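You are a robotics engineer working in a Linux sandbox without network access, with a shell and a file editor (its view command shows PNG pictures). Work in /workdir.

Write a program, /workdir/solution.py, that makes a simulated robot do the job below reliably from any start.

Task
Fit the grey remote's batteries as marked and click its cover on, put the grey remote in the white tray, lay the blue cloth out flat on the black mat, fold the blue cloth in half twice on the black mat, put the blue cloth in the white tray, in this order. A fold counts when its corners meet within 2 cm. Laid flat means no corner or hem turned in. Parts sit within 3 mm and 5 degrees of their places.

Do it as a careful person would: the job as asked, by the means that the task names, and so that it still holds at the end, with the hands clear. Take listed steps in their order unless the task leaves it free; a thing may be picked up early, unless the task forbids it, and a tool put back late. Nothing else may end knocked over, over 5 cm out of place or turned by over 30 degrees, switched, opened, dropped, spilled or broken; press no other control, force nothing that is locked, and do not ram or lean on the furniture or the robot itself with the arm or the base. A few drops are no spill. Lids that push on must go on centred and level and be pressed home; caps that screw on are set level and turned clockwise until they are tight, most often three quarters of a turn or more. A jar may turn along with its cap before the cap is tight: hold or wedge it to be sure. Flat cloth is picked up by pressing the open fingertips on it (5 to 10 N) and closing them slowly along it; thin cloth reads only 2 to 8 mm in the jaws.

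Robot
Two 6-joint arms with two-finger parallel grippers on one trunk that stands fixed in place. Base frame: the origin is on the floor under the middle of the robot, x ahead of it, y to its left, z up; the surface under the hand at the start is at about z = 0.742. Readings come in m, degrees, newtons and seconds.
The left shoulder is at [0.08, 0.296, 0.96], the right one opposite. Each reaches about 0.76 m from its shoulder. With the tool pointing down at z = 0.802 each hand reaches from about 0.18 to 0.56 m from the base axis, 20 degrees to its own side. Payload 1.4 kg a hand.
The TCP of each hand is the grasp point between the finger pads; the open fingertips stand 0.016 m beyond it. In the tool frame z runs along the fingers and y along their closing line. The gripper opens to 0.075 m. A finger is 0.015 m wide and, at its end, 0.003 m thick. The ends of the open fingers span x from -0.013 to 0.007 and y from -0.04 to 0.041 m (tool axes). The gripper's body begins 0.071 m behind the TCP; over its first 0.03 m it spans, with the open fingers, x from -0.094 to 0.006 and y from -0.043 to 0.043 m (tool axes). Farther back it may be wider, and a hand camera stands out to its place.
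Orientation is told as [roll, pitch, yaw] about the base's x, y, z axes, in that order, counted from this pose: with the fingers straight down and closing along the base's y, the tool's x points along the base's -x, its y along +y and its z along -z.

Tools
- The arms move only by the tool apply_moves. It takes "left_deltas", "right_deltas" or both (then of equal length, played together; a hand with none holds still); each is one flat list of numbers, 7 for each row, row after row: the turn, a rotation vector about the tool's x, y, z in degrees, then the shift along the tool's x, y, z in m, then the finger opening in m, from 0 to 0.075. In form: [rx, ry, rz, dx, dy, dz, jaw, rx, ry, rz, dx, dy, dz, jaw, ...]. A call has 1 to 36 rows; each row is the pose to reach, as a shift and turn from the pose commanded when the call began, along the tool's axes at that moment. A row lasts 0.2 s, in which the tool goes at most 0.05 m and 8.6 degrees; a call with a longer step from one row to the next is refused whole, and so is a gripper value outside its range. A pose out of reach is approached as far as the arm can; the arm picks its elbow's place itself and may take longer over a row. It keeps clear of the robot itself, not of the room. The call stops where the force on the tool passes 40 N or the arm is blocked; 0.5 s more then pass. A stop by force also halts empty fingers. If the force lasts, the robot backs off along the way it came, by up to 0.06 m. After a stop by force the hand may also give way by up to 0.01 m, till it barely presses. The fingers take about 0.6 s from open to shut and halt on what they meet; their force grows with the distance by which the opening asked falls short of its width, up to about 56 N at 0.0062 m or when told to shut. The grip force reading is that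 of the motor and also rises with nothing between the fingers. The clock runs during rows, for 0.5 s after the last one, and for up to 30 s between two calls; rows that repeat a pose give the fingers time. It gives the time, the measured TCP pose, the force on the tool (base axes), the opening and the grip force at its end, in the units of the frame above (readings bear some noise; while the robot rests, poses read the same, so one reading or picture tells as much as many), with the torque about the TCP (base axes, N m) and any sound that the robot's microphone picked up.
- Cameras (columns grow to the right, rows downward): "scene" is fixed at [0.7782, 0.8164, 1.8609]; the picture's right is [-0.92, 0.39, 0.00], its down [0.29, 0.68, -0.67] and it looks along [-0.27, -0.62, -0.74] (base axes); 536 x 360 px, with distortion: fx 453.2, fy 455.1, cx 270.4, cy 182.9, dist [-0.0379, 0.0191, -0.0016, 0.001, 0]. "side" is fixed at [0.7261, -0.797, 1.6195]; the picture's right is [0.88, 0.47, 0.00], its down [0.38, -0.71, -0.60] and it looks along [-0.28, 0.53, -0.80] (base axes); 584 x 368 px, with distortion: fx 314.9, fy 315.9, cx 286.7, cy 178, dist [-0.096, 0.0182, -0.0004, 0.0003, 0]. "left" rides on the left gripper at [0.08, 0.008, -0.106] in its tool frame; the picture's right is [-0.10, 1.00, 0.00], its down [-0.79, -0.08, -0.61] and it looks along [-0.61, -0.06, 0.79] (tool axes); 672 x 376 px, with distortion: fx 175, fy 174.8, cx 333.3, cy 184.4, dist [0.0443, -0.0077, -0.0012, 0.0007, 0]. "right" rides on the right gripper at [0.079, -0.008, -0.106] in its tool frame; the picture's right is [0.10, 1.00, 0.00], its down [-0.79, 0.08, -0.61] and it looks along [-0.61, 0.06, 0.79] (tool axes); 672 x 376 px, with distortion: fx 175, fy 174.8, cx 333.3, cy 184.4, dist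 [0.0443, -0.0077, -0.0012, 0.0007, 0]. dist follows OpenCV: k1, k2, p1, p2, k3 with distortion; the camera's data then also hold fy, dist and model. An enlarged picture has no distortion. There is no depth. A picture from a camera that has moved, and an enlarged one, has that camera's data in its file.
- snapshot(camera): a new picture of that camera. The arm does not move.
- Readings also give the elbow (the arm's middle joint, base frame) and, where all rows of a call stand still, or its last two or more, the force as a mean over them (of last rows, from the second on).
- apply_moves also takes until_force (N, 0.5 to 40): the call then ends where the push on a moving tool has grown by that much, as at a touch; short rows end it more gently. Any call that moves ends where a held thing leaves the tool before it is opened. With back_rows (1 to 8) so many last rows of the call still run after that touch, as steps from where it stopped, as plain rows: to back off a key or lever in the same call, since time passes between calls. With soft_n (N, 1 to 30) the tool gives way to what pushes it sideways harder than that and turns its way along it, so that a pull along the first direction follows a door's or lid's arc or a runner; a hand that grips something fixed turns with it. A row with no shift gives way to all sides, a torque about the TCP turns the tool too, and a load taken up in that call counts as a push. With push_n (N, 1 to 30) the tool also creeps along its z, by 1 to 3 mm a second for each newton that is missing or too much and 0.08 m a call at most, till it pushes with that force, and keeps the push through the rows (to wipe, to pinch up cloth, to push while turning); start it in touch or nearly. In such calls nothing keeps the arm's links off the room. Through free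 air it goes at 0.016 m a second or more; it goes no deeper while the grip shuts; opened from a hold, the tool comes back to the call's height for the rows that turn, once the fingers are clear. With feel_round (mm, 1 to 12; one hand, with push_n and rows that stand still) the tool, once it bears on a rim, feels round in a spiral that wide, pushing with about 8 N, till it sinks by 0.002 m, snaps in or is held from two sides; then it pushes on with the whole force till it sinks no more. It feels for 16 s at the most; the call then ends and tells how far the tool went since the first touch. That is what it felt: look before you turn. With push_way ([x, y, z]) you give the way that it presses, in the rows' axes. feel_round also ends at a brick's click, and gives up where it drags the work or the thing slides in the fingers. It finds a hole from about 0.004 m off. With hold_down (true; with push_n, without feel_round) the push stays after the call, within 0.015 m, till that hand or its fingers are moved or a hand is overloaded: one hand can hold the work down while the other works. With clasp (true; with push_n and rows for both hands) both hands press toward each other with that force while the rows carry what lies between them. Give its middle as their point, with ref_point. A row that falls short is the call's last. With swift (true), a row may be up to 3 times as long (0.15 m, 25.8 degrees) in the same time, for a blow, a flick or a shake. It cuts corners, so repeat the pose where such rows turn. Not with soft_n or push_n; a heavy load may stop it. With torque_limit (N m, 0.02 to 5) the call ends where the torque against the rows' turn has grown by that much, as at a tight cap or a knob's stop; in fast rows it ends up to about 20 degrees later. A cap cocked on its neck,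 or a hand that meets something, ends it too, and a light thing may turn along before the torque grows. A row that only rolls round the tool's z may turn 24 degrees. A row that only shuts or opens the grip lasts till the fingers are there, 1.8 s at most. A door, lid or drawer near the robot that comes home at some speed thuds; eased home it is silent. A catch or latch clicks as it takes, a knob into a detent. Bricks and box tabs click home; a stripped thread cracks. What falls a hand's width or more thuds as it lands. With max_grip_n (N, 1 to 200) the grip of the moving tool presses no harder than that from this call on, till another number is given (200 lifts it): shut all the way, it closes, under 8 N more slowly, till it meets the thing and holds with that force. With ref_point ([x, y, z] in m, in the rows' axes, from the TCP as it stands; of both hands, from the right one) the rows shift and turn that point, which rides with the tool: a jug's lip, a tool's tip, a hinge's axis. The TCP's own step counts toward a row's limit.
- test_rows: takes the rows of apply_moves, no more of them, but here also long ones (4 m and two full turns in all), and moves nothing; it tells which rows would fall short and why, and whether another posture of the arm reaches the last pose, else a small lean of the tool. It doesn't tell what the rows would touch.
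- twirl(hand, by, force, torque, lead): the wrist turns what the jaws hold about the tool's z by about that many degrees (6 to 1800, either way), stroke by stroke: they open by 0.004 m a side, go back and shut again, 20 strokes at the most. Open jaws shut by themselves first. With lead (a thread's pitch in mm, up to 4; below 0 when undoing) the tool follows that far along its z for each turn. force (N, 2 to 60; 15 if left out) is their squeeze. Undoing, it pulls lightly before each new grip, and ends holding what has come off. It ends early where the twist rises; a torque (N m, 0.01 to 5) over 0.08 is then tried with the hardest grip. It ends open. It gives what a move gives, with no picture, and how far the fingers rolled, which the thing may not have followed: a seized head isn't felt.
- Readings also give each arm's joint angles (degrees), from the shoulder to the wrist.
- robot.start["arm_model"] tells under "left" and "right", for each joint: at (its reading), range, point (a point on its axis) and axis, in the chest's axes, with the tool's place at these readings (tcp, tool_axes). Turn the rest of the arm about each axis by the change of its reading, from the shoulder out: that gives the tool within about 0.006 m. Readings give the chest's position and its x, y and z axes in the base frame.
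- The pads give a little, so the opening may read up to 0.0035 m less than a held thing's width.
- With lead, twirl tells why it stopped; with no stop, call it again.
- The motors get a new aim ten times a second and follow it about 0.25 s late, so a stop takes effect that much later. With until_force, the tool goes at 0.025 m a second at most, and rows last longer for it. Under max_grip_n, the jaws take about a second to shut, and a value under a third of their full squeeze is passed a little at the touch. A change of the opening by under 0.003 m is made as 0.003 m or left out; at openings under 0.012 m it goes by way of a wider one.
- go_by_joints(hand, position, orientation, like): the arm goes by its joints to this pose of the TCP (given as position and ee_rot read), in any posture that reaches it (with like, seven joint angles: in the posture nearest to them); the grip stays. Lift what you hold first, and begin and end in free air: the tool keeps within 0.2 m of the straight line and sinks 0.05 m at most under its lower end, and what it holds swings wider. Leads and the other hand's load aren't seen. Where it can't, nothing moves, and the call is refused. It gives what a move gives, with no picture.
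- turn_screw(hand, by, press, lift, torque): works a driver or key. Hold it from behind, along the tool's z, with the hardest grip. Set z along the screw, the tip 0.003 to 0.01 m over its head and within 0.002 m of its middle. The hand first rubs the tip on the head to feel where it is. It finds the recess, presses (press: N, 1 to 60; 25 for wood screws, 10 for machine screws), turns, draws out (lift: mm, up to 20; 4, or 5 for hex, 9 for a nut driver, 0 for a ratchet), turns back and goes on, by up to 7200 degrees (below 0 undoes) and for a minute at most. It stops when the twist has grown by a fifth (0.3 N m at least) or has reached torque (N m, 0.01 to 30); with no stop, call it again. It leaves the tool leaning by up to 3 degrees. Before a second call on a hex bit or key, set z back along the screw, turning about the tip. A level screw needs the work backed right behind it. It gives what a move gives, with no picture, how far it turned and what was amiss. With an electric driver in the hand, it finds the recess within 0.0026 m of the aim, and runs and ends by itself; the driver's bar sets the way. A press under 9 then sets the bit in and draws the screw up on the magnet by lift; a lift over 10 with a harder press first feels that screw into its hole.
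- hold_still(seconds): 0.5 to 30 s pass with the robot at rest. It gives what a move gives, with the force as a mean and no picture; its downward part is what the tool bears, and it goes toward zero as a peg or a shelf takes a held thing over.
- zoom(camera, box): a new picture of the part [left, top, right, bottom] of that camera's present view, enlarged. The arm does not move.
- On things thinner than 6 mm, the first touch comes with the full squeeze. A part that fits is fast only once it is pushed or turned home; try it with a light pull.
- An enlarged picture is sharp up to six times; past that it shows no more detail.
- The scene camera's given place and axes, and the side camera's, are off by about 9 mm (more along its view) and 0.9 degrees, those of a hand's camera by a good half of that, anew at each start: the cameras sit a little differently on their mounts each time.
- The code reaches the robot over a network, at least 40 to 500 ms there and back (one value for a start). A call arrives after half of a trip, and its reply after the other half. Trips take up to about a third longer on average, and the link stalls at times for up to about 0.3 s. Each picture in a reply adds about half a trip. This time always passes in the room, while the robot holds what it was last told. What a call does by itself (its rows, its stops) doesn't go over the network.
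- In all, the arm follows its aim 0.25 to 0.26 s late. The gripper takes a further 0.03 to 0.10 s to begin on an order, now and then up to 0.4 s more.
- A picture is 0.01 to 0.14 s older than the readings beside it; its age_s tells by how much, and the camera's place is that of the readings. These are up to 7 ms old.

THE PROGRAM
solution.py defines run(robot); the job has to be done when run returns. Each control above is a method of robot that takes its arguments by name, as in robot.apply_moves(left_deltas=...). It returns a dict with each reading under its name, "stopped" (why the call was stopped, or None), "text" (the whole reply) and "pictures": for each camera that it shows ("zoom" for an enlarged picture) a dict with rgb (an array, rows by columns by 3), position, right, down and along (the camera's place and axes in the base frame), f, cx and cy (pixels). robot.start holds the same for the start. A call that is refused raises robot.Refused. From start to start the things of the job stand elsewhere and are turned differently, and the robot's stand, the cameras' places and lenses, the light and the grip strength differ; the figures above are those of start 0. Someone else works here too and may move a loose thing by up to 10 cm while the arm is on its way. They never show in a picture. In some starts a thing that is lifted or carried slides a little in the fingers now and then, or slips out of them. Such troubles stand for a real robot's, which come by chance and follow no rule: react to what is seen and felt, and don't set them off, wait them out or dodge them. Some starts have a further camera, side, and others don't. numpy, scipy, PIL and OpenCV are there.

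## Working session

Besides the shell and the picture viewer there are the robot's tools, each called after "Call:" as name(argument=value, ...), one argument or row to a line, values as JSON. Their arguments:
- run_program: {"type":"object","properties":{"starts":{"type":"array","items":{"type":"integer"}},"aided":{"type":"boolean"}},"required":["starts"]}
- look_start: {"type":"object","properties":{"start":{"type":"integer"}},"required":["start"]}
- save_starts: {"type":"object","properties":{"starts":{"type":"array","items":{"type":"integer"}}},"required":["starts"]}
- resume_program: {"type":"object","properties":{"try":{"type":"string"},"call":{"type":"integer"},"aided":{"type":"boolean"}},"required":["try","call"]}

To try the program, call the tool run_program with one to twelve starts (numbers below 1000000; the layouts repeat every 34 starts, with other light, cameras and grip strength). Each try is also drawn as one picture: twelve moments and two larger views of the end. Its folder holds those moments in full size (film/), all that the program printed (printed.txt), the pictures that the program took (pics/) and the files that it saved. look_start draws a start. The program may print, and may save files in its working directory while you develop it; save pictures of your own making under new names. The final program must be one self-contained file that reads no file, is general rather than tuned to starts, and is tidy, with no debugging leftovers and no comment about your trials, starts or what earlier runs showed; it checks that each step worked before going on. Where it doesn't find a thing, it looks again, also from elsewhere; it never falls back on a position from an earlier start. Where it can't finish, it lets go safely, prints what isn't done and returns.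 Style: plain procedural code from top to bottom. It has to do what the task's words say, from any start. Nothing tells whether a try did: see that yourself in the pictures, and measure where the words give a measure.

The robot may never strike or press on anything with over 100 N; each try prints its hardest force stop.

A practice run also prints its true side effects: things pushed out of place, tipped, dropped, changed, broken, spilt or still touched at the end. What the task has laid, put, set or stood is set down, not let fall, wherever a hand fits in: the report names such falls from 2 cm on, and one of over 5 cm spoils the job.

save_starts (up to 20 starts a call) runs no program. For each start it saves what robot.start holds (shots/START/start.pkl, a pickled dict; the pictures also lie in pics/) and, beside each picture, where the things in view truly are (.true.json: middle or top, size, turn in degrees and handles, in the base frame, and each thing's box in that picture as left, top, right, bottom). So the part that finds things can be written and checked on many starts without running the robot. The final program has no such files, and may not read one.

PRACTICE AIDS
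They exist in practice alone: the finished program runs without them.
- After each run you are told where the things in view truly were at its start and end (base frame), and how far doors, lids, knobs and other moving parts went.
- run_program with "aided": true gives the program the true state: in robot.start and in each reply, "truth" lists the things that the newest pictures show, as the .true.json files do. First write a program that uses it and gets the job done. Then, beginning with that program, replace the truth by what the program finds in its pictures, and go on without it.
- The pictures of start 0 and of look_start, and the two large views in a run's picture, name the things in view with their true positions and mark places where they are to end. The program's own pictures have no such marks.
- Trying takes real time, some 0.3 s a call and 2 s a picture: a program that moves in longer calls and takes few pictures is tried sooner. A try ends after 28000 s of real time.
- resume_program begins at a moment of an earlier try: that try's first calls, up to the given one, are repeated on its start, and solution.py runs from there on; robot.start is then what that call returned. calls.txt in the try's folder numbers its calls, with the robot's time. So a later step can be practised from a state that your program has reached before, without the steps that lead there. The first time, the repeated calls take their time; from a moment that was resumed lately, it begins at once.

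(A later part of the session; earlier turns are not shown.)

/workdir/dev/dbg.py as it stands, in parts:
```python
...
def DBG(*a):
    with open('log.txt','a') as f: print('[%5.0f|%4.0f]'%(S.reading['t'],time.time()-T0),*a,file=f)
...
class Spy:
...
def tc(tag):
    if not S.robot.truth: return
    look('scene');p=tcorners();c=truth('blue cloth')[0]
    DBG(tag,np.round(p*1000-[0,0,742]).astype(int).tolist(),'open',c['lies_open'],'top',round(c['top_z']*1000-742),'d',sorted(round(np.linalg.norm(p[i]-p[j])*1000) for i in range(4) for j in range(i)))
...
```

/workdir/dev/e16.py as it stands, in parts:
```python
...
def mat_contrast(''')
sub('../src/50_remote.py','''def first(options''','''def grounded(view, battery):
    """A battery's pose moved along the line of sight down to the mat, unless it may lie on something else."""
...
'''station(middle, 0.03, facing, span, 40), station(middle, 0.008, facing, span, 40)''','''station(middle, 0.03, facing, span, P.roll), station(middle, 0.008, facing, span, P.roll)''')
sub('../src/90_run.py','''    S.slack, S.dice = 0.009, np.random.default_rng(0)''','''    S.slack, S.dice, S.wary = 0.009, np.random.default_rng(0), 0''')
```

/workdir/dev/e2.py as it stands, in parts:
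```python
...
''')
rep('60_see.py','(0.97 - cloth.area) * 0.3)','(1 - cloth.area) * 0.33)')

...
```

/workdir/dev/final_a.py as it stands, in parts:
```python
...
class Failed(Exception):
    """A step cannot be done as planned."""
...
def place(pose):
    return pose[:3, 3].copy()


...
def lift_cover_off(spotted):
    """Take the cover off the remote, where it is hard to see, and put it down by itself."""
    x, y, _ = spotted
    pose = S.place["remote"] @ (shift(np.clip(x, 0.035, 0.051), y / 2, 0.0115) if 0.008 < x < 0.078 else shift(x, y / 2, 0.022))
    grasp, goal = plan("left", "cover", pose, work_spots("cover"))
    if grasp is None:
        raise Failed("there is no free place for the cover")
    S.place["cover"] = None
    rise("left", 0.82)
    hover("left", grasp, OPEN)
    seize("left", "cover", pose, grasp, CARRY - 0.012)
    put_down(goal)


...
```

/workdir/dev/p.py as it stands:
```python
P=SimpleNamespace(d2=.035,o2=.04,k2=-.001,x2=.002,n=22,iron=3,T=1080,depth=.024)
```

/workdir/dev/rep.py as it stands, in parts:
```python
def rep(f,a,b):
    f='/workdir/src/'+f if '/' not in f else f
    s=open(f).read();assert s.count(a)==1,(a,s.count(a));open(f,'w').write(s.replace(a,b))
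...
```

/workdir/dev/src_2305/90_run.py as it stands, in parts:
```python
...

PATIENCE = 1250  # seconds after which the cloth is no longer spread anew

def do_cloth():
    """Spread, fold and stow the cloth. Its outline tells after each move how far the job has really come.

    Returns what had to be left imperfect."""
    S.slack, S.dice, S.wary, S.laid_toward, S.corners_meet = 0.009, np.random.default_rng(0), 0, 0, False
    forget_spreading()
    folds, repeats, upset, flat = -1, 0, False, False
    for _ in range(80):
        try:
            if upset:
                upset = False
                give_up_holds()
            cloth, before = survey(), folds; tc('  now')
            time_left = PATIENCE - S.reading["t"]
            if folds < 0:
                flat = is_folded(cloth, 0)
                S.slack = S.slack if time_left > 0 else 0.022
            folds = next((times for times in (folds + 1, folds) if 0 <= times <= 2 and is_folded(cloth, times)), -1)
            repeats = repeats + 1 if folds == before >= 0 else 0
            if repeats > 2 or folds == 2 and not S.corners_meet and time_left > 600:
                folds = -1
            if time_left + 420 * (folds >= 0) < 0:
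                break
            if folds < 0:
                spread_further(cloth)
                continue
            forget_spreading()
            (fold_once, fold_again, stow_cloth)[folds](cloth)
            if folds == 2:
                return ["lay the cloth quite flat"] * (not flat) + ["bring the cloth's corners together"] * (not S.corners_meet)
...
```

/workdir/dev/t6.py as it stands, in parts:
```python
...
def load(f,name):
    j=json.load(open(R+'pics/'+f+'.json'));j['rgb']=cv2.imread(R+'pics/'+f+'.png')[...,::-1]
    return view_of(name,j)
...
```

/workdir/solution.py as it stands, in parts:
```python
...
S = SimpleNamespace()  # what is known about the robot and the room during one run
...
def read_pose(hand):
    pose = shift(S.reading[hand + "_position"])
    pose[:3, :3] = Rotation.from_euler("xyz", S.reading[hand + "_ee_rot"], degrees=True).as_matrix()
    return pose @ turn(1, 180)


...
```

```bash
cd /workdir; python3 - <<'E'
import sys
sys.path.insert(0,'dev')
from rep import *
rep('90_run.py','PATIENCE = 1250','PATIENCE = 5400')
rep('90_run.py','for _ in range(80):','for _ in range(120):')
rep('90_run.py','''time_left > 600:
                folds = -1
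''','''time_left > 600:
                folds, cloth = -1, None
''')
E
END=$(date -d '00:56:30' +%s)
cat > dev/cl3.py <<E
class Enough(Exception): pass
_ga=Spy.__getattr__
def _capped(s,n):
    if n.startswith('__'): raise AttributeError(n)
    if os.path.exists('/workdir/dev/STOP') or time.time()>$END: raise Enough()
    return _ga(s,n)
Spy.__getattr__=_capped
_af=align_flap
SEEN=[]
def align_flap(*a):
    _af(*a);DBG('FLAG',S.corners_meet);tc('  folded')
    if not SEEN: S.corners_meet=False
    SEEN.append(1)
E
cat dev/cl2.py >> dev/cl3.py
rm -f dev/STOP
dev/b.sh src/[1-9]*.py dev/dbg.py dev/p.py dev/cl3.py && python3 -c "import solution; print('ok')"
nohup sh -c "sleep $((END-$(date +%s))); touch /workdir/dev/STOP" >/dev/null 2>&1 &
grep -n "PEEK *=\|LAST *=" solution.py | head
```

```text
ok
2734:PEEK=[True]
2760:LAST=[]
```

Call:
run_program(
  starts=[73,76,82,83],
  aided=true,
)

```text
start 73: the program ran to its end; ended at 230 s after 162 calls; force stops 0; side effects: none; picture: runs/140_start73/film.png
truly, at the start (base frame, m): grey remote middle [0.374, 0.261, 0.752], turned -105.0 degrees; red battery middle [0.229, 0.31, 0.747], turned -67.0 degrees; red battery middle [0.373, 0.436, 0.747], turned -39.0 degrees; battery cover middle [0.246, 0.233, 0.746], turned -108.0 degrees; white tray top [0.503, -0.414, 0.744], turned -71.0 degrees; blue cloth middle [0.554, 0.313, 0.762], its own corners [[0.455, 0.348, 0.741], [0.481, 0.244, 0.741], [0.615, 0.288, 0.742], [0.55, 0.426, 0.741]], 24% lying open; black mat top [0.436, -0.03, 0.742], turned -90.0 degrees; battery rest middle [0.269, 0.35, 0.745], turned -90.0 degrees
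truly, at the end (base frame, m): grey remote middle [0.374, 0.261, 0.752], turned -105.0 degrees; red battery middle [0.229, 0.31, 0.747], turned -67.0 degrees; red battery middle [0.373, 0.436, 0.747], turned -39.0 degrees; battery cover middle [0.246, 0.233, 0.746], turned -108.0 degrees; white tray top [0.503, -0.414, 0.744], turned -71.0 degrees; blue cloth middle [0.475, -0.049, 0.744], its own corners [[0.613, -0.211, 0.748], [0.318, -0.2, 0.743], [0.328, 0.114, 0.743], [0.63, 0.085, 0.743]], 95% lying open; black mat top [0.436, -0.03, 0.742], turned -90.0 degrees; battery rest middle [0.269, 0.35, 0.745], turned -90.0 degrees; white tray middle [0.503, -0.414, 0.752], turned -71.0 degrees

start 76: the program ran to its end; ended at 644 s after 462 calls; force stops 0; side effects: none; picture: runs/140_start76/film.png
truly, at the start (base frame, m): grey remote middle [0.406, 0.235, 0.751], turned -92.0 degrees; red battery middle [0.48, 0.271, 0.747], turned 59.0 degrees; red battery middle [0.283, 0.205, 0.747], turned -93.0 degrees; battery cover middle [0.329, 0.208, 0.746], turned -85.0 degrees; white tray top [0.534, -0.468, 0.744], turned -84.0 degrees; blue cloth middle [0.645, 0.217, 0.76], its own corners [[0.569, 0.257, 0.741], [0.577, 0.153, 0.741], [0.719, 0.204, 0.741], [0.62, 0.285, 0.753]], 26% lying open; black mat top [0.486, -0.08, 0.742], turned -90.0 degrees; battery rest middle [0.319, 0.3, 0.745], turned -90.0 degrees
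truly, at the end (base frame, m): grey remote middle [0.406, 0.235, 0.751], turned -92.0 degrees; red battery middle [0.48, 0.271, 0.747], turned 59.0 degrees; red battery middle [0.283, 0.205, 0.747], turned -93.0 degrees; battery cover middle [0.329, 0.208, 0.746], turned -85.0 degrees; white tray top [0.534, -0.468, 0.744], turned -84.0 degrees; blue cloth middle [0.484, -0.073, 0.745], its own corners [[0.632, 0.094, 0.748], [0.32, 0.059, 0.747], [0.336, -0.233, 0.75], [0.635, -0.206, 0.746]], 96% lying open; black mat top [0.486, -0.08, 0.742], turned -90.0 degrees; battery rest middle [0.319, 0.3, 0.745], turned -90.0 degrees; white tray middle [0.534, -0.468, 0.752], turned -84.0 degrees

start 82: the program ran to its end; ended at 265 s after 156 calls; force stops 0; side effects: none; picture: runs/140_start82/film.png
truly, at the start (base frame, m): grey remote middle [0.415, 0.453, 0.751], turned 96.0 degrees; red battery middle [0.252, 0.497, 0.747], turned -23.0 degrees; red battery middle [0.296, 0.246, 0.748], turned -79.0 degrees; battery cover middle [0.303, 0.319, 0.746], turned -171.0 degrees; white tray top [0.509, -0.366, 0.744], turned -76.0 degrees; blue cloth middle [0.606, 0.339, 0.761], its own corners [[0.537, 0.418, 0.741], [0.521, 0.295, 0.741], [0.633, 0.287, 0.741], [0.621, 0.434, 0.753]], 25% lying open; black mat top [0.436, 0.02, 0.742], turned -90.0 degrees; battery rest middle [0.269, 0.4, 0.745], turned -90.0 degrees
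truly, at the end (base frame, m): grey remote middle [0.415, 0.453, 0.751], turned 96.0 degrees; red battery middle [0.252, 0.497, 0.747], turned -23.0 degrees; red battery middle [0.296, 0.246, 0.748], turned -79.0 degrees; battery cover middle [0.303, 0.319, 0.746], turned -171.0 degrees; white tray top [0.509, -0.366, 0.744], turned -76.0 degrees; blue cloth middle [0.477, 0.0, 0.746], its own corners [[0.619, -0.121, 0.753], [0.63, 0.104, 0.751], [0.323, 0.125, 0.744], [0.322, -0.148, 0.743]], 87% lying open; black mat top [0.436, 0.02, 0.742], turned -90.0 degrees; battery rest middle [0.269, 0.4, 0.745], turned -90.0 degrees; white tray middle [0.509, -0.366, 0.752], turned -76.0 degrees

start 83: the program ran to its end; ended at 317 s after 216 calls; force stops 0; side effects: none; picture: runs/140_start83/film.png
truly, at the start (base frame, m): grey remote middle [0.497, 0.149, 0.751], turned -85.0 degrees; red battery middle [0.419, 0.17, 0.747], turned -115.0 degrees; red battery middle [0.479, 0.266, 0.747], turned 20.0 degrees; battery cover middle [0.353, 0.073, 0.746], turned 159.0 degrees; white tray top [0.551, -0.524, 0.744], turned -91.0 degrees; blue cloth middle [0.718, 0.204, 0.761], its own corners [[0.615, 0.269, 0.741], [0.632, 0.158, 0.741], [0.765, 0.151, 0.742], [0.71, 0.304, 0.756]], 26% lying open; black mat top [0.536, -0.18, 0.742], turned -90.0 degrees; battery rest middle [0.366, 0.244, 0.745], turned -102.0 degrees
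truly, at the end (base frame, m): grey remote middle [0.497, 0.149, 0.751], turned -85.0 degrees; red battery middle [0.419, 0.17, 0.747], turned -115.0 degrees; red battery middle [0.479, 0.266, 0.747], turned 20.0 degrees; battery cover middle [0.353, 0.073, 0.746], turned 159.0 degrees; white tray top [0.551, -0.524, 0.744], turned -91.0 degrees; blue cloth middle [0.502, -0.141, 0.744], its own corners [[0.651, 0.018, 0.745], [0.346, 0.007, 0.759], [0.349, -0.304, 0.75], [0.663, -0.289, 0.747]], 100% lying open; black mat top [0.536, -0.18, 0.742], turned -90.0 degrees; battery rest middle [0.366, 0.244, 0.745], turned -102.0 degrees; white tray middle [0.551, -0.524, 0.752], turned -91.0 degrees
```

```bash
cd /workdir; cp dev/final_a.py solution.py; for s in 73 76 82 83; do echo "== $s"; cat runs/140_start$s/printed.txt | head -8; grep -a -v ">>" runs/140_start$s/log.txt | tail -22 | cut -c1-210; done; ls dev/STOP
```

```text
== 73
[  202| 603]   nip right 0.04 gap 0.0022
[  210| 632]    span 0.272
[  210| 632]    toward -1
[  229| 683] SURVEY 5 area 0.98 [(0, 97, 4), (1, 111, 3), (2, 99, 2), (3, 84, 3)]
[  229| 683]   now [[613, -203, 6], [318, -198, 1], [322, 116, 1], [625, 93, 1]] open 0.95 top 16 d [295, 297, 303, 314, 423, 432]
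[  229| 683] Traceback (most recent call last):
  File "solution.py", line 2692, in run
    try: f(robot)
         ~^^^^^^^
  File "solution.py", line 2800, in run
    do_cloth();save_state('end')
    ~~~~~~~~^^
  File "solution.py", line 2607, in do_cloth
    flat = is_folded(cloth, 0)
  File "solution.py", line 1830, in is_folded
    return is_rectangle(cloth, CLOTH, CLOTH, 0.016 + S.slack) and max(*short, stray - 0.005, (1 - cloth.area) * 0.33) < S.slack
           ~~~~~~~~~~~~^^^^^^^^^^^^^^^^^^^^^^^^^^^^^^^^^^^^^^
  File "solution.py", line 1802, in is_rectangle
    DBG('  rect', np.round(sides * 1000), 'fill %.2f' % fill, 'box', np.round(np.linalg.norm(box - tips, axis=1) * 1000))
                                                                                             ^^^
NameError: name 'box' is not defined

== 76
[  617|1542]   nip right 0.04 gap 0.0024
[  626|1564]    span 0.252
[  626|1564]    toward -1
[  644|1600] SURVEY 12 area 1.00 [(0, 103, 2), (1, 82, 3), (2, 99, 3), (3, 86, 4)]
[  644|1601]   now [[621, 101, 6], [309, 67, 5], [324, -226, 8], [623, -199, 4]] open 0.96 top 15 d [292, 300, 300, 314, 412, 441]
[  644|1601] Traceback (most recent call last):
  File "solution.py", line 2692, in run
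    try: f(robot)
         ~^^^^^^^
  File "solution.py", line 2800, in run
    do_cloth();save_state('end')
    ~~~~~~~~^^
  File "solution.py", line 2607, in do_cloth
    flat = is_folded(cloth, 0)
  File "solution.py", line 1830, in is_folded
    return is_rectangle(cloth, CLOTH, CLOTH, 0.016 + S.slack) and max(*short, stray - 0.005, (1 - cloth.area) * 0.33) < S.slack
           ~~~~~~~~~~~~^^^^^^^^^^^^^^^^^^^^^^^^^^^^^^^^^^^^^^
  File "solution.py", line 1802, in is_rectangle
    DBG('  rect', np.round(sides * 1000), 'fill %.2f' % fill, 'box', np.round(np.linalg.norm(box - tips, axis=1) * 1000))
                                                                                             ^^^
NameError: name 'box' is not defined

== 82
[  235| 635]   nip right 0.04 gap 0.0019
[  243| 658]    span 0.225
[  243| 658]    toward -1
[  262| 700] SURVEY 5 area 0.90 [(0, 141, 1), (1, 138, 3), (2, 100, 3), (3, 95, 2), (4, 168, 4), (5, 99, 1)]
[  262| 701]   now [[614, -119, 11], [627, 106, 9], [320, 129, 2], [317, -144, 1]] open 0.87 top 31 d [225, 273, 298, 308, 385, 398]
[  262| 701] Traceback (most recent call last):
  File "solution.py", line 2692, in run
    try: f(robot)
         ~^^^^^^^
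  File "solution.py", line 2800, in run
    do_cloth();save_state('end')
    ~~~~~~~~^^
  File "solution.py", line 2607, in do_cloth
    flat = is_folded(cloth, 0)
  File "solution.py", line 1830, in is_folded
    return is_rectangle(cloth, CLOTH, CLOTH, 0.016 + S.slack) and max(*short, stray - 0.005, (1 - cloth.area) * 0.33) < S.slack
           ~~~~~~~~~~~~^^^^^^^^^^^^^^^^^^^^^^^^^^^^^^^^^^^^^^
  File "solution.py", line 1802, in is_rectangle
    DBG('  rect', np.round(sides * 1000), 'fill %.2f' % fill, 'box', np.round(np.linalg.norm(box - tips, axis=1) * 1000))
                                                                                             ^^^
NameError: name 'box' is not defined

== 83
[  285| 787]   nip left 0.04 gap 0.0016
[  298| 822]    span 0.271
[  298| 822]    toward 1
[  316| 870] SURVEY 6 area 1.04 [(0, 91, 3), (1, 98, 3), (2, 88, 4), (3, 94, 2)]
[  316| 870]   now [[642, 10, 3], [337, -1, 17], [339, -312, 8], [654, -297, 5]] open 1.0 top 17 d [306, 307, 311, 314, 434, 441]
[  316| 870] Traceback (most recent call last):
  File "solution.py", line 2692, in run
    try: f(robot)
         ~^^^^^^^
  File "solution.py", line 2800, in run
    do_cloth();save_state('end')
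    ~~~~~~~~^^
  File "solution.py", line 2607, in do_cloth
    flat = is_folded(cloth, 0)
  File "solution.py", line 1830, in is_folded
    return is_rectangle(cloth, CLOTH, CLOTH, 0.016 + S.slack) and max(*short, stray - 0.005, (1 - cloth.area) * 0.33) < S.slack
           ~~~~~~~~~~~~^^^^^^^^^^^^^^^^^^^^^^^^^^^^^^^^^^^^^^
  File "solution.py", line 1802, in is_rectangle
    DBG('  rect', np.round(sides * 1000), 'fill %.2f' % fill, 'box', np.round(np.linalg.norm(box - tips, axis=1) * 1000))
                                                                                             ^^^
NameError: name 'box' is not defined
ls: cannot access 'dev/STOP': No such file or directory
```

```bash
cd /workdir; python3 - <<'E'
import sys
sys.path.insert(0,'dev')
from rep import *
rep('60_see.py',""", 'box', np.round(np.linalg.norm(box - tips, axis=1) * 1000))""",")")
E
python3 dev/tidy.py; python3 dev/names.py 1; diff dev/final_a.py solution.py; cat dev/t38.py | head -60; OMP_NUM_THREADS=1 timeout 100 python3 dev/t38.py | tail -30
```

```text
2639 lines
unused ['run']
2572c2572
< PATIENCE = 1250  # seconds after which the cloth is no longer spread anew
---
> PATIENCE = 5400  # seconds after which the cloth is no longer spread anew
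2582c2582
<     for _ in range(80):
---
>     for _ in range(120):
2595c2595
<                 folds = -1
---
>                 folds, cloth = -1, None
import pickle,json,glob,PIL.Image
exec(open('/workdir/solution.py').read())
S.__dict__.update(pickle.load(open('/workdir/runs/138_start84/stowed.pkl','rb')))
def rect(w,h,x=.45,y=-.12):
    def bm(views,grid): return np.array([((np.abs(grid[...,0]-x)<w/2)&(np.abs(grid[...,1]-y)<h/2))*.2])
    global blue_maps; blue_maps=bm
    return footprint([])
for t0,seq,meet in((400,[(.2,.15),(.31,.31),(.155,.31),(.155,.155)],True),(400,[(.31,.31),(.155,.31),(.155,.155),(.31,.31),(.155,.31),(.155,.155)],False),(1200,[(.2,.2),(.3,.298),(.155,.31),(.155,.155)],False),(1200,[(.2,.2),(.2,.2),(.2,.2)],True)):
    S.reading['t']=t0;it=iter(seq);calls=[]
    def survey():
        S.reading['t']+=70;return rect(*next(it))
    spread_further=lambda c:calls.append('spread')
    fold_once=lambda c:calls.append('f1')
    def fold_again(c): calls.append('f2');S.corners_meet=meet
    stow_cloth=lambda c:calls.append(('stow',np.round(open_corner(c).tip,3).tolist(),np.round(open_corner(c).inward,2).tolist()))
    try: print(do_cloth(),calls)
    except Failed as e: print('Failed',e,calls)
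[] ['spread', 'f1', 'f2', ('stow', [0.375, -0.196, 0.744], [0.7, 0.71, 0.0])]
Traceback (most recent call last):
  File "/workdir/dev/t38.py", line 16, in <module>
    try: print(do_cloth(),calls)
               ~~~~~~~~^^
  File "<string>", line 2587, in do_cloth
  File "/workdir/dev/t38.py", line 11, in survey
    S.reading['t']+=70;return rect(*next(it))
                                    ~~~~^^^^
StopIteration
```

```bash
cd /workdir; grep -n "^def plan" -A32 solution.py; grep -n "^def grasps" -A32 solution.py; grep -n "^def separate" -A42 solution.py; grep -n "^def search" -A40 solution.py; grep -n "^def attempt" -A22 solution.py; grep -n "^def fit_part" -A40 solution.py; tail -22 runs/139_start97/calls.txt; ls runs/139_start97 runs/139_start97/film
```

```text
1173:def plan(hand, name, pose, goals):
1174-    """A grasp of the thing at `pose` with which the hand can also set it at one of the goals, and that goal."""
1175-    for grasp in grasps(hand, name, pose) if len(goals) else ():
1176-        for goal in goals:
1177-            down, remote = goal @ inv(in_hand(name, grasp, pose)), S.place["remote"]
1178-            if name != "remote" and np.linalg.norm(carry(inv(remote), place(goal)) - BAY * X) < 0.02:
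1179-                tilted = shift(place(goal) + 0.03 * Z) @ twist(TILT * remote[:3, 1]) @ shift(-place(goal)) @ down
1180-                label_hidden = name == "cover" and down[:3, 0] @ remote[:3, 0] > 0
1181-                if label_hidden or not reachable(hand, tilted):
1182-                    continue
1183-            if can_lower(hand, down):
1184-                return grasp, goal
1185-    return None, None
1186-
1187-
1188-def look_pose(hand, grasp, back, height):
1189-    """A pose above a grasp from which the camera has a clear sight of the thing."""
1190-    pose = shift(0, 0, height) @ grasp @ shift(back, 0, 0)
1191-    pose = shift(max(0.2 - place(pose @ mount(hand))[0], 0), 0, 0) @ pose
1192-    inward = unit(at_height(SHOULDER[hand] - place(pose), 0))
1193-    options = (shift(k * inward) @ pose for k in (0, 0.015, -0.015, 0.03, -0.03, 0.05, -0.05))
1194-    return first((option for option in options if reachable(hand, option, 2)), f"the {hand} hand cannot look there")
1195-
1196-
1197-def sight(hand, name, goals=()):
1198-    """Go over a thing and measure its pose closely, searching anew if it is no longer where it was seen."""
1199-    for _ in range(3):
1200-        pose = search(hand, name) if S.place.get(name) is None else S.place[name]
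1201-        grasp = plan(hand, name, pose, goals)[0]
1202-        if grasp is None:
1203-            grasp = first(grasps(hand, name, pose), f"the {hand} hand cannot take the {name}")
1204-        rise(hand, 0.8)
1205-        glide(hand, look_pose(hand, grasp, 0.03 if name == "remote" else 0, 0.055), THINGS[name].opening, pause=2)
1154:def grasps(hand, name, pose):
1155-    """The poses from which the hand can take a thing, the plainest first."""
1156-    thing, found = THINGS[name], []
1157-    for flip, pitch, roll in box_corners((0, 180), range(-36, 37, 6), range(-24, 25, 8) if name == "battery" else [0]):
1158-        lift = 0.006 * abs(np.sin(np.radians(pitch))) + 0.005 * abs(np.sin(np.radians(roll)))
1159-        grasp = pose @ shift(-0.004 if name == "remote" else 0, 0, 0) @ turn(0, roll) @ shift(0, 0, thing.tips + lift)
1160-        grasp = grasp @ by_tips(tool([0, 0, 0], flip, pitch))
1161-        q = joints_for(hand, grasp)
1162-        if not np.isnan(q).any():
1163-            found.append((abs(pitch) + 0.8 * abs(roll) + 0.03 * abs(q[5]) + 0.5 * max(40 - q[2], 0), grasp))
1164-    found.sort(key=lambda entry: entry[0])
1165-    return (grasp for _, grasp in found if can_lower(hand, grasp))
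1166-
1167-
1168-def in_hand(name, grasp, pose):
1169-    held = inv(grasp) @ pose
1170-    return upright(held, -Z) if name == "battery" else held
1171-
1172-
1173-def plan(hand, name, pose, goals):
1174-    """A grasp of the thing at `pose` with which the hand can also set it at one of the goals, and that goal."""
1175-    for grasp in grasps(hand, name, pose) if len(goals) else ():
1176-        for goal in goals:
1177-            down, remote = goal @ inv(in_hand(name, grasp, pose)), S.place["remote"]
1178-            if name != "remote" and np.linalg.norm(carry(inv(remote), place(goal)) - BAY * X) < 0.02:
1179-                tilted = shift(place(goal) + 0.03 * Z) @ twist(TILT * remote[:3, 1]) @ shift(-place(goal)) @ down
1180-                label_hidden = name == "cover" and down[:3, 0] @ remote[:3, 0] > 0
1181-                if label_hidden or not reachable(hand, tilted):
1182-                    continue
1183-            if can_lower(hand, down):
1184-                return grasp, goal
1185-    return None, None
1186-
1438:def separate(name):
1439-    """Make room for the fingers, if a part has come to lie on the remote, against it or close to the robot's platform."""
1440-    thing = THINGS[name]
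1441-    if S.place.get(name) is None:
1442-        search("left", name)
1443-    if name == "battery" and name in S.fallen:
1444-        sight("left", name)
1445-    local = inv(S.place["remote"]) @ S.place[name]
1446-    fingers = carry(local, box_corners(np.linspace(-0.03, 0.03, 5), np.linspace(-1, 1, 5) * (thing.opening / 2 + 0.01), [0]))
1447-    on_top = (np.abs(place(local)[:2]) < [0.085, 0.018]).all()
1448-    if on_top and name == "cover":
1449-        lift_cover_off(place(local))
1450-    elif not on_top and (np.abs(fingers[:, :2]) < THINGS["remote"].half).all(1).any():
1451-        point = place(S.place.pop(name))
1452-        draw_remote_away(point)
1453-        ready_remote()
1454-    elif name == "cover" and S.place[name][0, 3] < PLATFORM[1, 0] + 0.08 and next(grasps("left", name, S.place[name]), None) is None:
1455-        draw_cover_out()
1456-
1457-
1458-def read_slots():
1459-    """Read the way round that each slot's drawing asks for, looking from more places till it is plain."""
1460-    view = ready_remote()
1461-    S.marks = {1: 0.0, -1: 0.0}
1462-    for flip, back in ((0, 0), (180, 0), (0, 0.03), (180, 0.03), (0, -0.03)):
1463-        for slot in S.marks:
1464-            S.marks[slot] += read_marks(view, S.place["remote"], slot)
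1465-        if min(np.abs(list(S.marks.values()))) > 0.12:
1466-            return
1467-        glide("left", look_pose("left", S.place["remote"] @ tool([BAY, 0, 0.025], flip), back, 0.04), pause=2)
1468-        view = look_closely("left", frame_of("remote", S.place["remote"]))
1469-        S.place["remote"], _ = make_out("remote", view, S.place["remote"])
1470-    raise Failed("the marks in the remote could not be read")
1471-
1472-
1473-def without(view, name, pose):
1474-    """The same view, with what a held thing hides left out."""
1475-    mask = np.zeros(view.rgb.shape[:2], np.uint8)
1476-    half_x, half_y = THINGS[name].half
1477-    cover_up(mask, view, carry(pose, box_corners((-half_x, half_x), (-half_y, half_y), (-0.006, 0.006) if name == "battery" else (0, 0.012))))
1478-    seen = SimpleNamespace(pale=np.where(cv2.dilate(mask, np.ones((5, 5))), np.nan, shades_of(view).pale))
1479-    return SimpleNamespace(pose=view.pose, lens=view.lens, shades=seen)
1480-
1089:def search(hand, name):
1090-    """Find a thing on the table, looking from more and more places."""
1091-    for each in HANDS:
1092-        rise(each, 0.86)
1093-    park(OTHER[hand])
1094-    views, matches = [], []
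1095-    for pose in vantage_poses(hand):
1096-        travel(hand, pose, pause=2)
1097-        views = views + look_over(SIDE[hand])
1098-        for trial in (views, views[-2:]):
1099-            matches.append((*spot(name, trial), trial))
1100-            if matches[-1][1] > THINGS[name].score:
1101-                S.place[name], _, S.views = matches[-1]
1102-                return S.place[name]
1103-    pose, score, S.views = max(matches, key=lambda match: match[1])
1104-    if score < 0.6 * THINGS[name].score:
1105-        raise Failed(f"the {name} was not found")
1106-    S.place[name] = pose
1107-    return pose
1108-
1109-
1110-def frame_of(name, pose, margin=0.012):
1111-    half_x, half_y = np.add(THINGS[name].half, margin)
1112-    return carry(pose, box_corners((-half_x, half_x), (-half_y, half_y), (0, 0.015)))
1113-
1114-
1115-def upright(pose, up):
1116-    """A battery's pose rolled about its axis so that its z is nearest to `up`."""
1117-    local = pose[:3, :3].T @ up
1118-    return pose @ turn(0, np.degrees(np.arctan2(-local[1], local[2])))
1119-
1120-
1121-def make_out(name, view, pose):
1122-    """The pose of a lying thing that fits the picture best, and the share of its edges that agree with it."""
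1123-    thing, fits, sight_line = THINGS[name], [], place(view.pose) - place(pose)
1124-    for up, pitch in ((0, 0), *(thing.perches if name in S.fallen else ())):
1125-        spread = np.maximum(thing.spread, (4, 4, 4, 0, 5, 4) if up else 0)
1126-        perched = shift(up * (Z + sight_line / sight_line[2]) / 2) @ pose @ turn(1, pitch)
1127-        for guess in [perched] + [perched @ shift(sum(SLEEVE), 0, 0) @ turn(2, 180)] * (name == "battery"):
1128-            guess = line_up([view], thing.pieces, guess, 0.012, (-6, -3, 0, 3, 6))
1129-            fits.append((*fit_pose([view], thing.pieces, guess, spread, WIDE), up))
1317:def attempt(step, *arguments, tries=8):
1318-    """Do a step, starting it afresh after each mishap, and farther from the robot's body if that was in the way."""
1319-    S.wary, S.grazed = 0, False
1320-    for again in range(tries):
1321-        try:
1322-            if again:
1323-                recover()
1324-                S.wary, S.grazed = min(S.wary + 0.011, 0.022) if S.grazed else S.wary * 0.7, False
1325-            return step(*arguments)
1326-        except MISHAPS as trouble:
1327-            print(f"{trouble}; trying again")
1328-    raise Failed("too many mishaps")
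1329-
1330-
1331-def work_spots(name):
1332-    """Free places for a thing, on the mat or beside it, lying across the left arm's reach, the handiest first."""
1333-    bare = overhead(S.views, MAT_Z + 0.006)[3]
1334-    taken = np.where(within(S.mat, 0.22, 0.22), bare < -0.3, (bare < 0.1) | ~S.table)
1335-    taken &= ~within(S.place[name], *np.add(THINGS[name].half, 0.02))
1336-    if name != "remote" and S.place.get("remote") is not None:
1337-        taken |= within(S.place["remote"], 0.095, 0.035)
1338-    taken = np.insert(TABLE[::2, ::2][cv2.erode(taken.astype(np.uint8), np.ones((3, 3)))[::2, ::2] > 0], 2, 0, 1)
1339-    half, spots = np.array(THINGS[name].half), []
1578:def fit_part(name, slot):
1579-    """Lay a battery into its slot (1 or -1) or the cover on the bay (0), and press it till it has clicked home."""
1580-    goals, short, force, top, opening = (([seat(slot)], 0.0035, 8, SEAT + RADIUS, 0.005) if slot else
1581-                                         ([LID, LID @ turn(2, 180)], 0.006, 18, 0.022, 0.025))
1582-    if S.place.get("remote") is None:
1583-        ready_remote()
1584-    if slot not in S.filled:
1585-        separate(name)
1586-        goal = fetch("left", name, [S.place["remote"] @ goal for goal in goals])
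1587-        S.heard.clear()
1588-        try:
1589-            lay_in(shift(0, S.aside.pop(slot, 0), 0) @ inv(S.place["remote"]) @ goal, short, force)
1590-        except Failed as trouble:
1591-            if not S.load or holds("left", name):
1592-                raise
1593-            print(f"{trouble}; looking whether it has fallen into its place")
1594-            release()
1595-        S.filled.append(slot)
1596-    for presses in range(4):
1597-        pose, off = laid_at(ready_remote(), name, goals[0])
1598-        looks_home = pose is not None and (off[1] if slot and snapped() else off.max()) < 2.5
1599-        if looks_home and presses >= (1 if snapped() else 3):
1600-            return S.fallen.discard(name)
1601-        if presses == 3 or not snapped() and (pose is None or off[1] > 3 or off[2] > 12 - 4 * min(presses, 1)):
1602-            break
1603-        thumb([BAY, slot * SLOT, top], opening, 20 + 2 * presses)
1604-    if slot or not snapped():
1605-        if pose is not None and name not in S.fallen:
1606-            S.aside[slot] = -0.6 * np.clip(carry(inv(S.place["remote"]), place(pose))[1] - slot * SLOT, -0.003, 0.003)
1607-        S.filled.remove(slot)
1608-        S.fallen.add(name)
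1609-        S.place[name] = pose
1610-    raise Failed(f"the {name} is not home")
1611-
1612-
1613-def see_tray(guess):
1614-    """The tray's pose as the cameras now show it, with its x toward the end that is nearer to the right arm."""
1615-    views = look_over(-1)
1616-    guesses = product((guess, spot("tray", views)[0]), ((0.025, 0.012, 0.006), (0.006, 0.006)))
1617-    tray, share = max((fit_pose(views, TRAY, guess, THINGS["tray"].spread, reaches) for guess, reaches in guesses), key=lambda fit: fit[1])
1618-    if share < THINGS["tray"].share:
214 385.4 s apply_moves
215 387.2 s apply_moves
216 389.0 s apply_moves
217 390.8 s apply_moves
218 392.5 s apply_moves
219 393.9 s apply_moves
220 395.1 s apply_moves
221 396.6 s apply_moves
222 396.9 s zoom
223 399.2 s apply_moves
224 401.0 s apply_moves
225 402.2 s apply_moves
226 403.4 s apply_moves
227 404.5 s apply_moves
228 406.7 s apply_moves
229 408.4 s apply_moves
230 410.2 s apply_moves
231 411.4 s apply_moves
232 413.0 s apply_moves
233 413.2 s zoom
234 414.7 s apply_moves
235 421.9 s apply_moves
runs/139_start97:
calls.txt
film
film.png
pics
printed.txt
solution.py

runs/139_start97/film:
00_0s.png
01_19s.png
02_40s.png
03_71s.png
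04_95s.png
05_130s.png
06_157s.png
07_199s.png
08_238s.png
09_306s.png
10_359s.png
11_422s.png
```

```bash
cd /workdir; python3 - <<'E'
import sys
sys.path.insert(0,'dev')
from rep import *
rep('50_remote.py','''    if grasp is None:
        raise Failed("there is no free place for the cover")
    S.place["cover"] = None
''','''    S.place["cover"] = None
    if grasp is None:
        raise Failed("there is no free place for the cover")
''')
s=open('dev/t38.py').read()
s=s.replace("(400,[(.31,.31),(.155,.31),(.155,.155),(.31,.31),(.155,.31),(.155,.155)],False)","(4400,[(.31,.31),(.155,.31),(.155,.155),(.31,.31),(.155,.31),(.155,.155)],False)").replace("(1200,","(5350,")
s=s.replace("calls.append('spread')","calls.append('spread' if c else 'grab anew')")
open('dev/t39.py','w').write(s)
E
python3 dev/tidy.py; python3 dev/names.py 1; diff dev/final_a.py solution.py; OMP_NUM_THREADS=1 timeout 100 python3 dev/t39.py
echo ---; grep -n -i -E "open\(|pickle|truth|DBG|import os|\brun [0-9]|start [0-9]|trial" solution.py; head -14 solution.py; python3 -c "import solution; print(callable(solution.run))"; cp solution.py dev/final_b.py; pkill -f "dev/STOP"
```

```text
2639 lines
unused ['run']
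1400a1401
>     S.place["cover"] = None
1403d1403
<     S.place["cover"] = None
2572c2572
< PATIENCE = 1250  # seconds after which the cloth is no longer spread anew
---
> PATIENCE = 5400  # seconds after which the cloth is no longer spread anew
2582c2582
<     for _ in range(80):
---
>     for _ in range(120):
2595c2595
<                 folds = -1
---
>                 folds, cloth = -1, None
[] ['spread', 'f1', 'f2', ('stow', [0.375, -0.196, 0.744], [0.7, 0.71, 0.0])]
["bring the cloth's corners together"] ['f1', 'f2', 'grab anew', 'f1', 'f2', ('stow', [0.375, -0.196, 0.744], [0.7, 0.71, 0.0])]
Failed the cloth has taken too many attempts []
Failed the cloth has taken too many attempts []
---
689:    trial = SimpleNamespace(lens=view.lens, pose=view.pose)
692:        trial.pose = view.pose @ nudge(step)
693:        return np.r_[edge_misses(trial, S.mat, *edges), step / [50, 50, 50, 10, 10, 10]]
696:        trial.pose = view.pose @ nudge(step)
697:        edges = mat_edges(trial, seen, S.mat, reach)
748:        trial = SimpleNamespace(lens=S.lens[hand], pose=pose @ mount(hand))
749:        pixels = project(trial, edge) / trial.lens.size
877:        trial, score = pose @ turn(2, yaw), -np.linalg.norm(offsets, axis=1) / reach
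881:                points, _, normal = silhouette(view, trial, piece, 8)
882:                pixels, image = project(view, carry(trial, points + offsets[:, None])), getattr(shades_of(view), piece.shade)
886:            best = (score.max(), trial @ shift(offsets[score.argmax()]))
897:        trial = pose @ nudge(step * spread)
898:        off = np.concatenate([edge_misses(view, trial, *edges) * weight for view, (edges, weight, _) in zip(views, sightings)])
1098:        for trial in (views, views[-2:]):
1099:            matches.append((*spot(name, trial), trial))
"""Fit the remote's batteries and cover, then spread, fold and stow the cloth.

Poses are 4 x 4 matrices in the base frame, lengths are metres and angles degrees.
"""
from itertools import islice, permutations, product, takewhile
from types import SimpleNamespace

import cv2
import numpy as np
from scipy.ndimage import map_coordinates
from scipy.optimize import least_squares
from scipy.spatial.transform import Rotation

HANDS = ("left", "right")
True
```

```bash
cd /workdir; grep -n -A14 "^def read_marks" solution.py | head -30; grep -n -A4 "^def seat" solution.py; cat runs/139_start102/printed.txt; ls runs/139_start102/pics | grep -i zoom | grep png | head -70 | tr '\n' ' '; python3 - <<'E'
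import glob,cv2,numpy as np,json
fs=[f for f in sorted(glob.glob('/workdir/runs/139_start102/pics/*zoom*.png'))]
sel=[]
for f in fs:
    j=json.load(open(f[:-4]+'.json'))
    p=j.get('position',[0,0,9])
    if p[2]<1.05: sel.append(f)
sel=sel[:40]
T=[]
for f in sel:
    im=cv2.imread(f);h,w=im.shape[:2];s=min(240/w,190/h);im=cv2.resize(im,(int(w*s),int(h*s)),interpolation=cv2.INTER_AREA)
    t=np.zeros((190,240,3),np.uint8);t[:im.shape[0],:im.shape[1]]=im
    cv2.putText(t,f.split('/')[-1][:3],(3,16),0,.55,(0,255,255),2);T.append(t)
while len(T)%8: T.append(T[0]*0)
cv2.imwrite('/workdir/view/pol102.png',np.vstack([np.hstack(T[i:i+8]) for i in range(0,len(T),8)]))
E
```

```text
1022:def read_marks(view, remote, slot):
1023-    """How much better the slot's drawing fits with plus toward the remote's +x than the other way round."""
1024-    x, y = np.meshgrid(np.arange(-128, 129) / 5000, np.arange(-38, 39) / 5000)
1025-    floor = carry(remote, np.dstack([BAY + x, slot * SLOT + y, np.full(x.shape, 0.0055)]))
1026-    light = np.log(np.nan_to_num(sample(shades_of(view).light, project(view, floor)), nan=1))
1027-    light = np.uint8(np.clip(128 + 80 * (light - np.median(light)), 0, 255))
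1028-    ink = np.minimum(np.abs(light - cv2.medianBlur(light, 31).astype(np.float32)), 20)
1029-    inner = np.s_[14:-14, :]
1030-    scores = [cv2.matchTemplate(ink[inner], np.ascontiguousarray(marks[inner]), cv2.TM_CCOEFF_NORMED).max()
1031-              for marks in (printed_marks(), printed_marks()[::-1, ::-1])]
1032-    return scores[0] - scores[1]
1033-
1034-
1035-# ---------------------------------------------------------------- picking and placing
1036-
1374:def seat(slot):
1375-    """A battery's place in the slot (1 or -1), turned as that slot's marks say."""
1376-    return shift(BAY, slot * SLOT, SEAT) @ turn(2, 0 if S.marks[slot] > 0 else 180)
1377-
1378-
done
047_zoom.png 048_zoom.png 055_zoom.png 056_zoom.png 061_zoom.png 064_zoom.png 071_zoom.png 077_zoom.png 081_zoom.png 083_zoom.png 088_zoom.png 091_zoom.png 099_zoom.png 113_zoom.png 122_zoom.png 127_zoom.png 128_zoom.png 133_zoom.png 137_zoom.png 144_zoom.png 158_zoom.png 167_zoom.png 172_zoom.png 173_zoom.png 177_zoom.png 180_zoom.png 187_zoom.png 188_zoom.png 203_zoom.png 212_zoom.png 217_zoom.png 218_zoom.png 222_zoom.png 223_zoom.png 228_zoom.png 231_zoom.png 238_zoom.png 239_zoom.png 243_zoom.png 248_zoom.png 249_zoom.png 250_zoom.png 255_zoom.png 256_zoom.png 257_zoom.png 258_zoom.png 292_zoom.png 293_zoom.png 294_zoom.png 295_zoom.png 298_zoom.png 315_zoom.png 349_zoom.png 350_zoom.png 351_zoom.png 352_zoom.png 355_zoom.png 374_zoom.png 406_zoom.png 407_zoom.png 408_zoom.png 409_zoom.png 412_zoom.png 429_zoom.png 455_zoom.png 456_zoom.png 457_zoom.png 458_zoom.png 474_zoom.png 475_zoom.png 
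```

View /workdir/view/pol102.png

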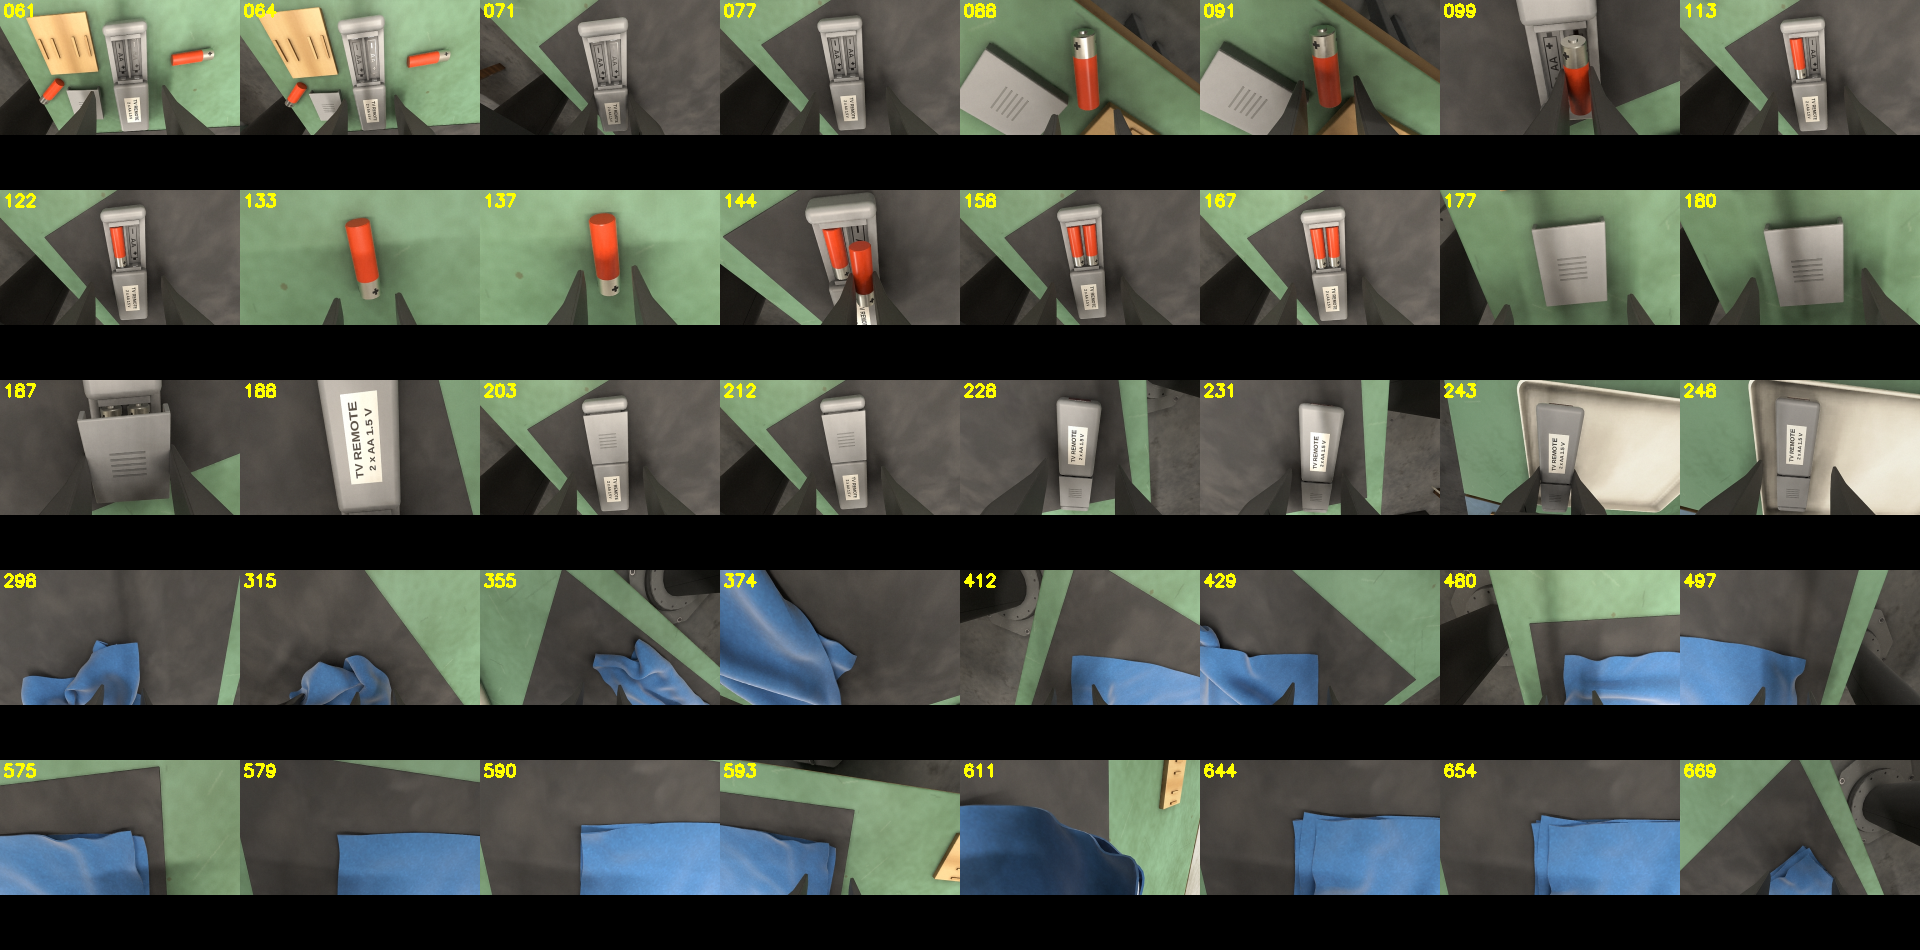

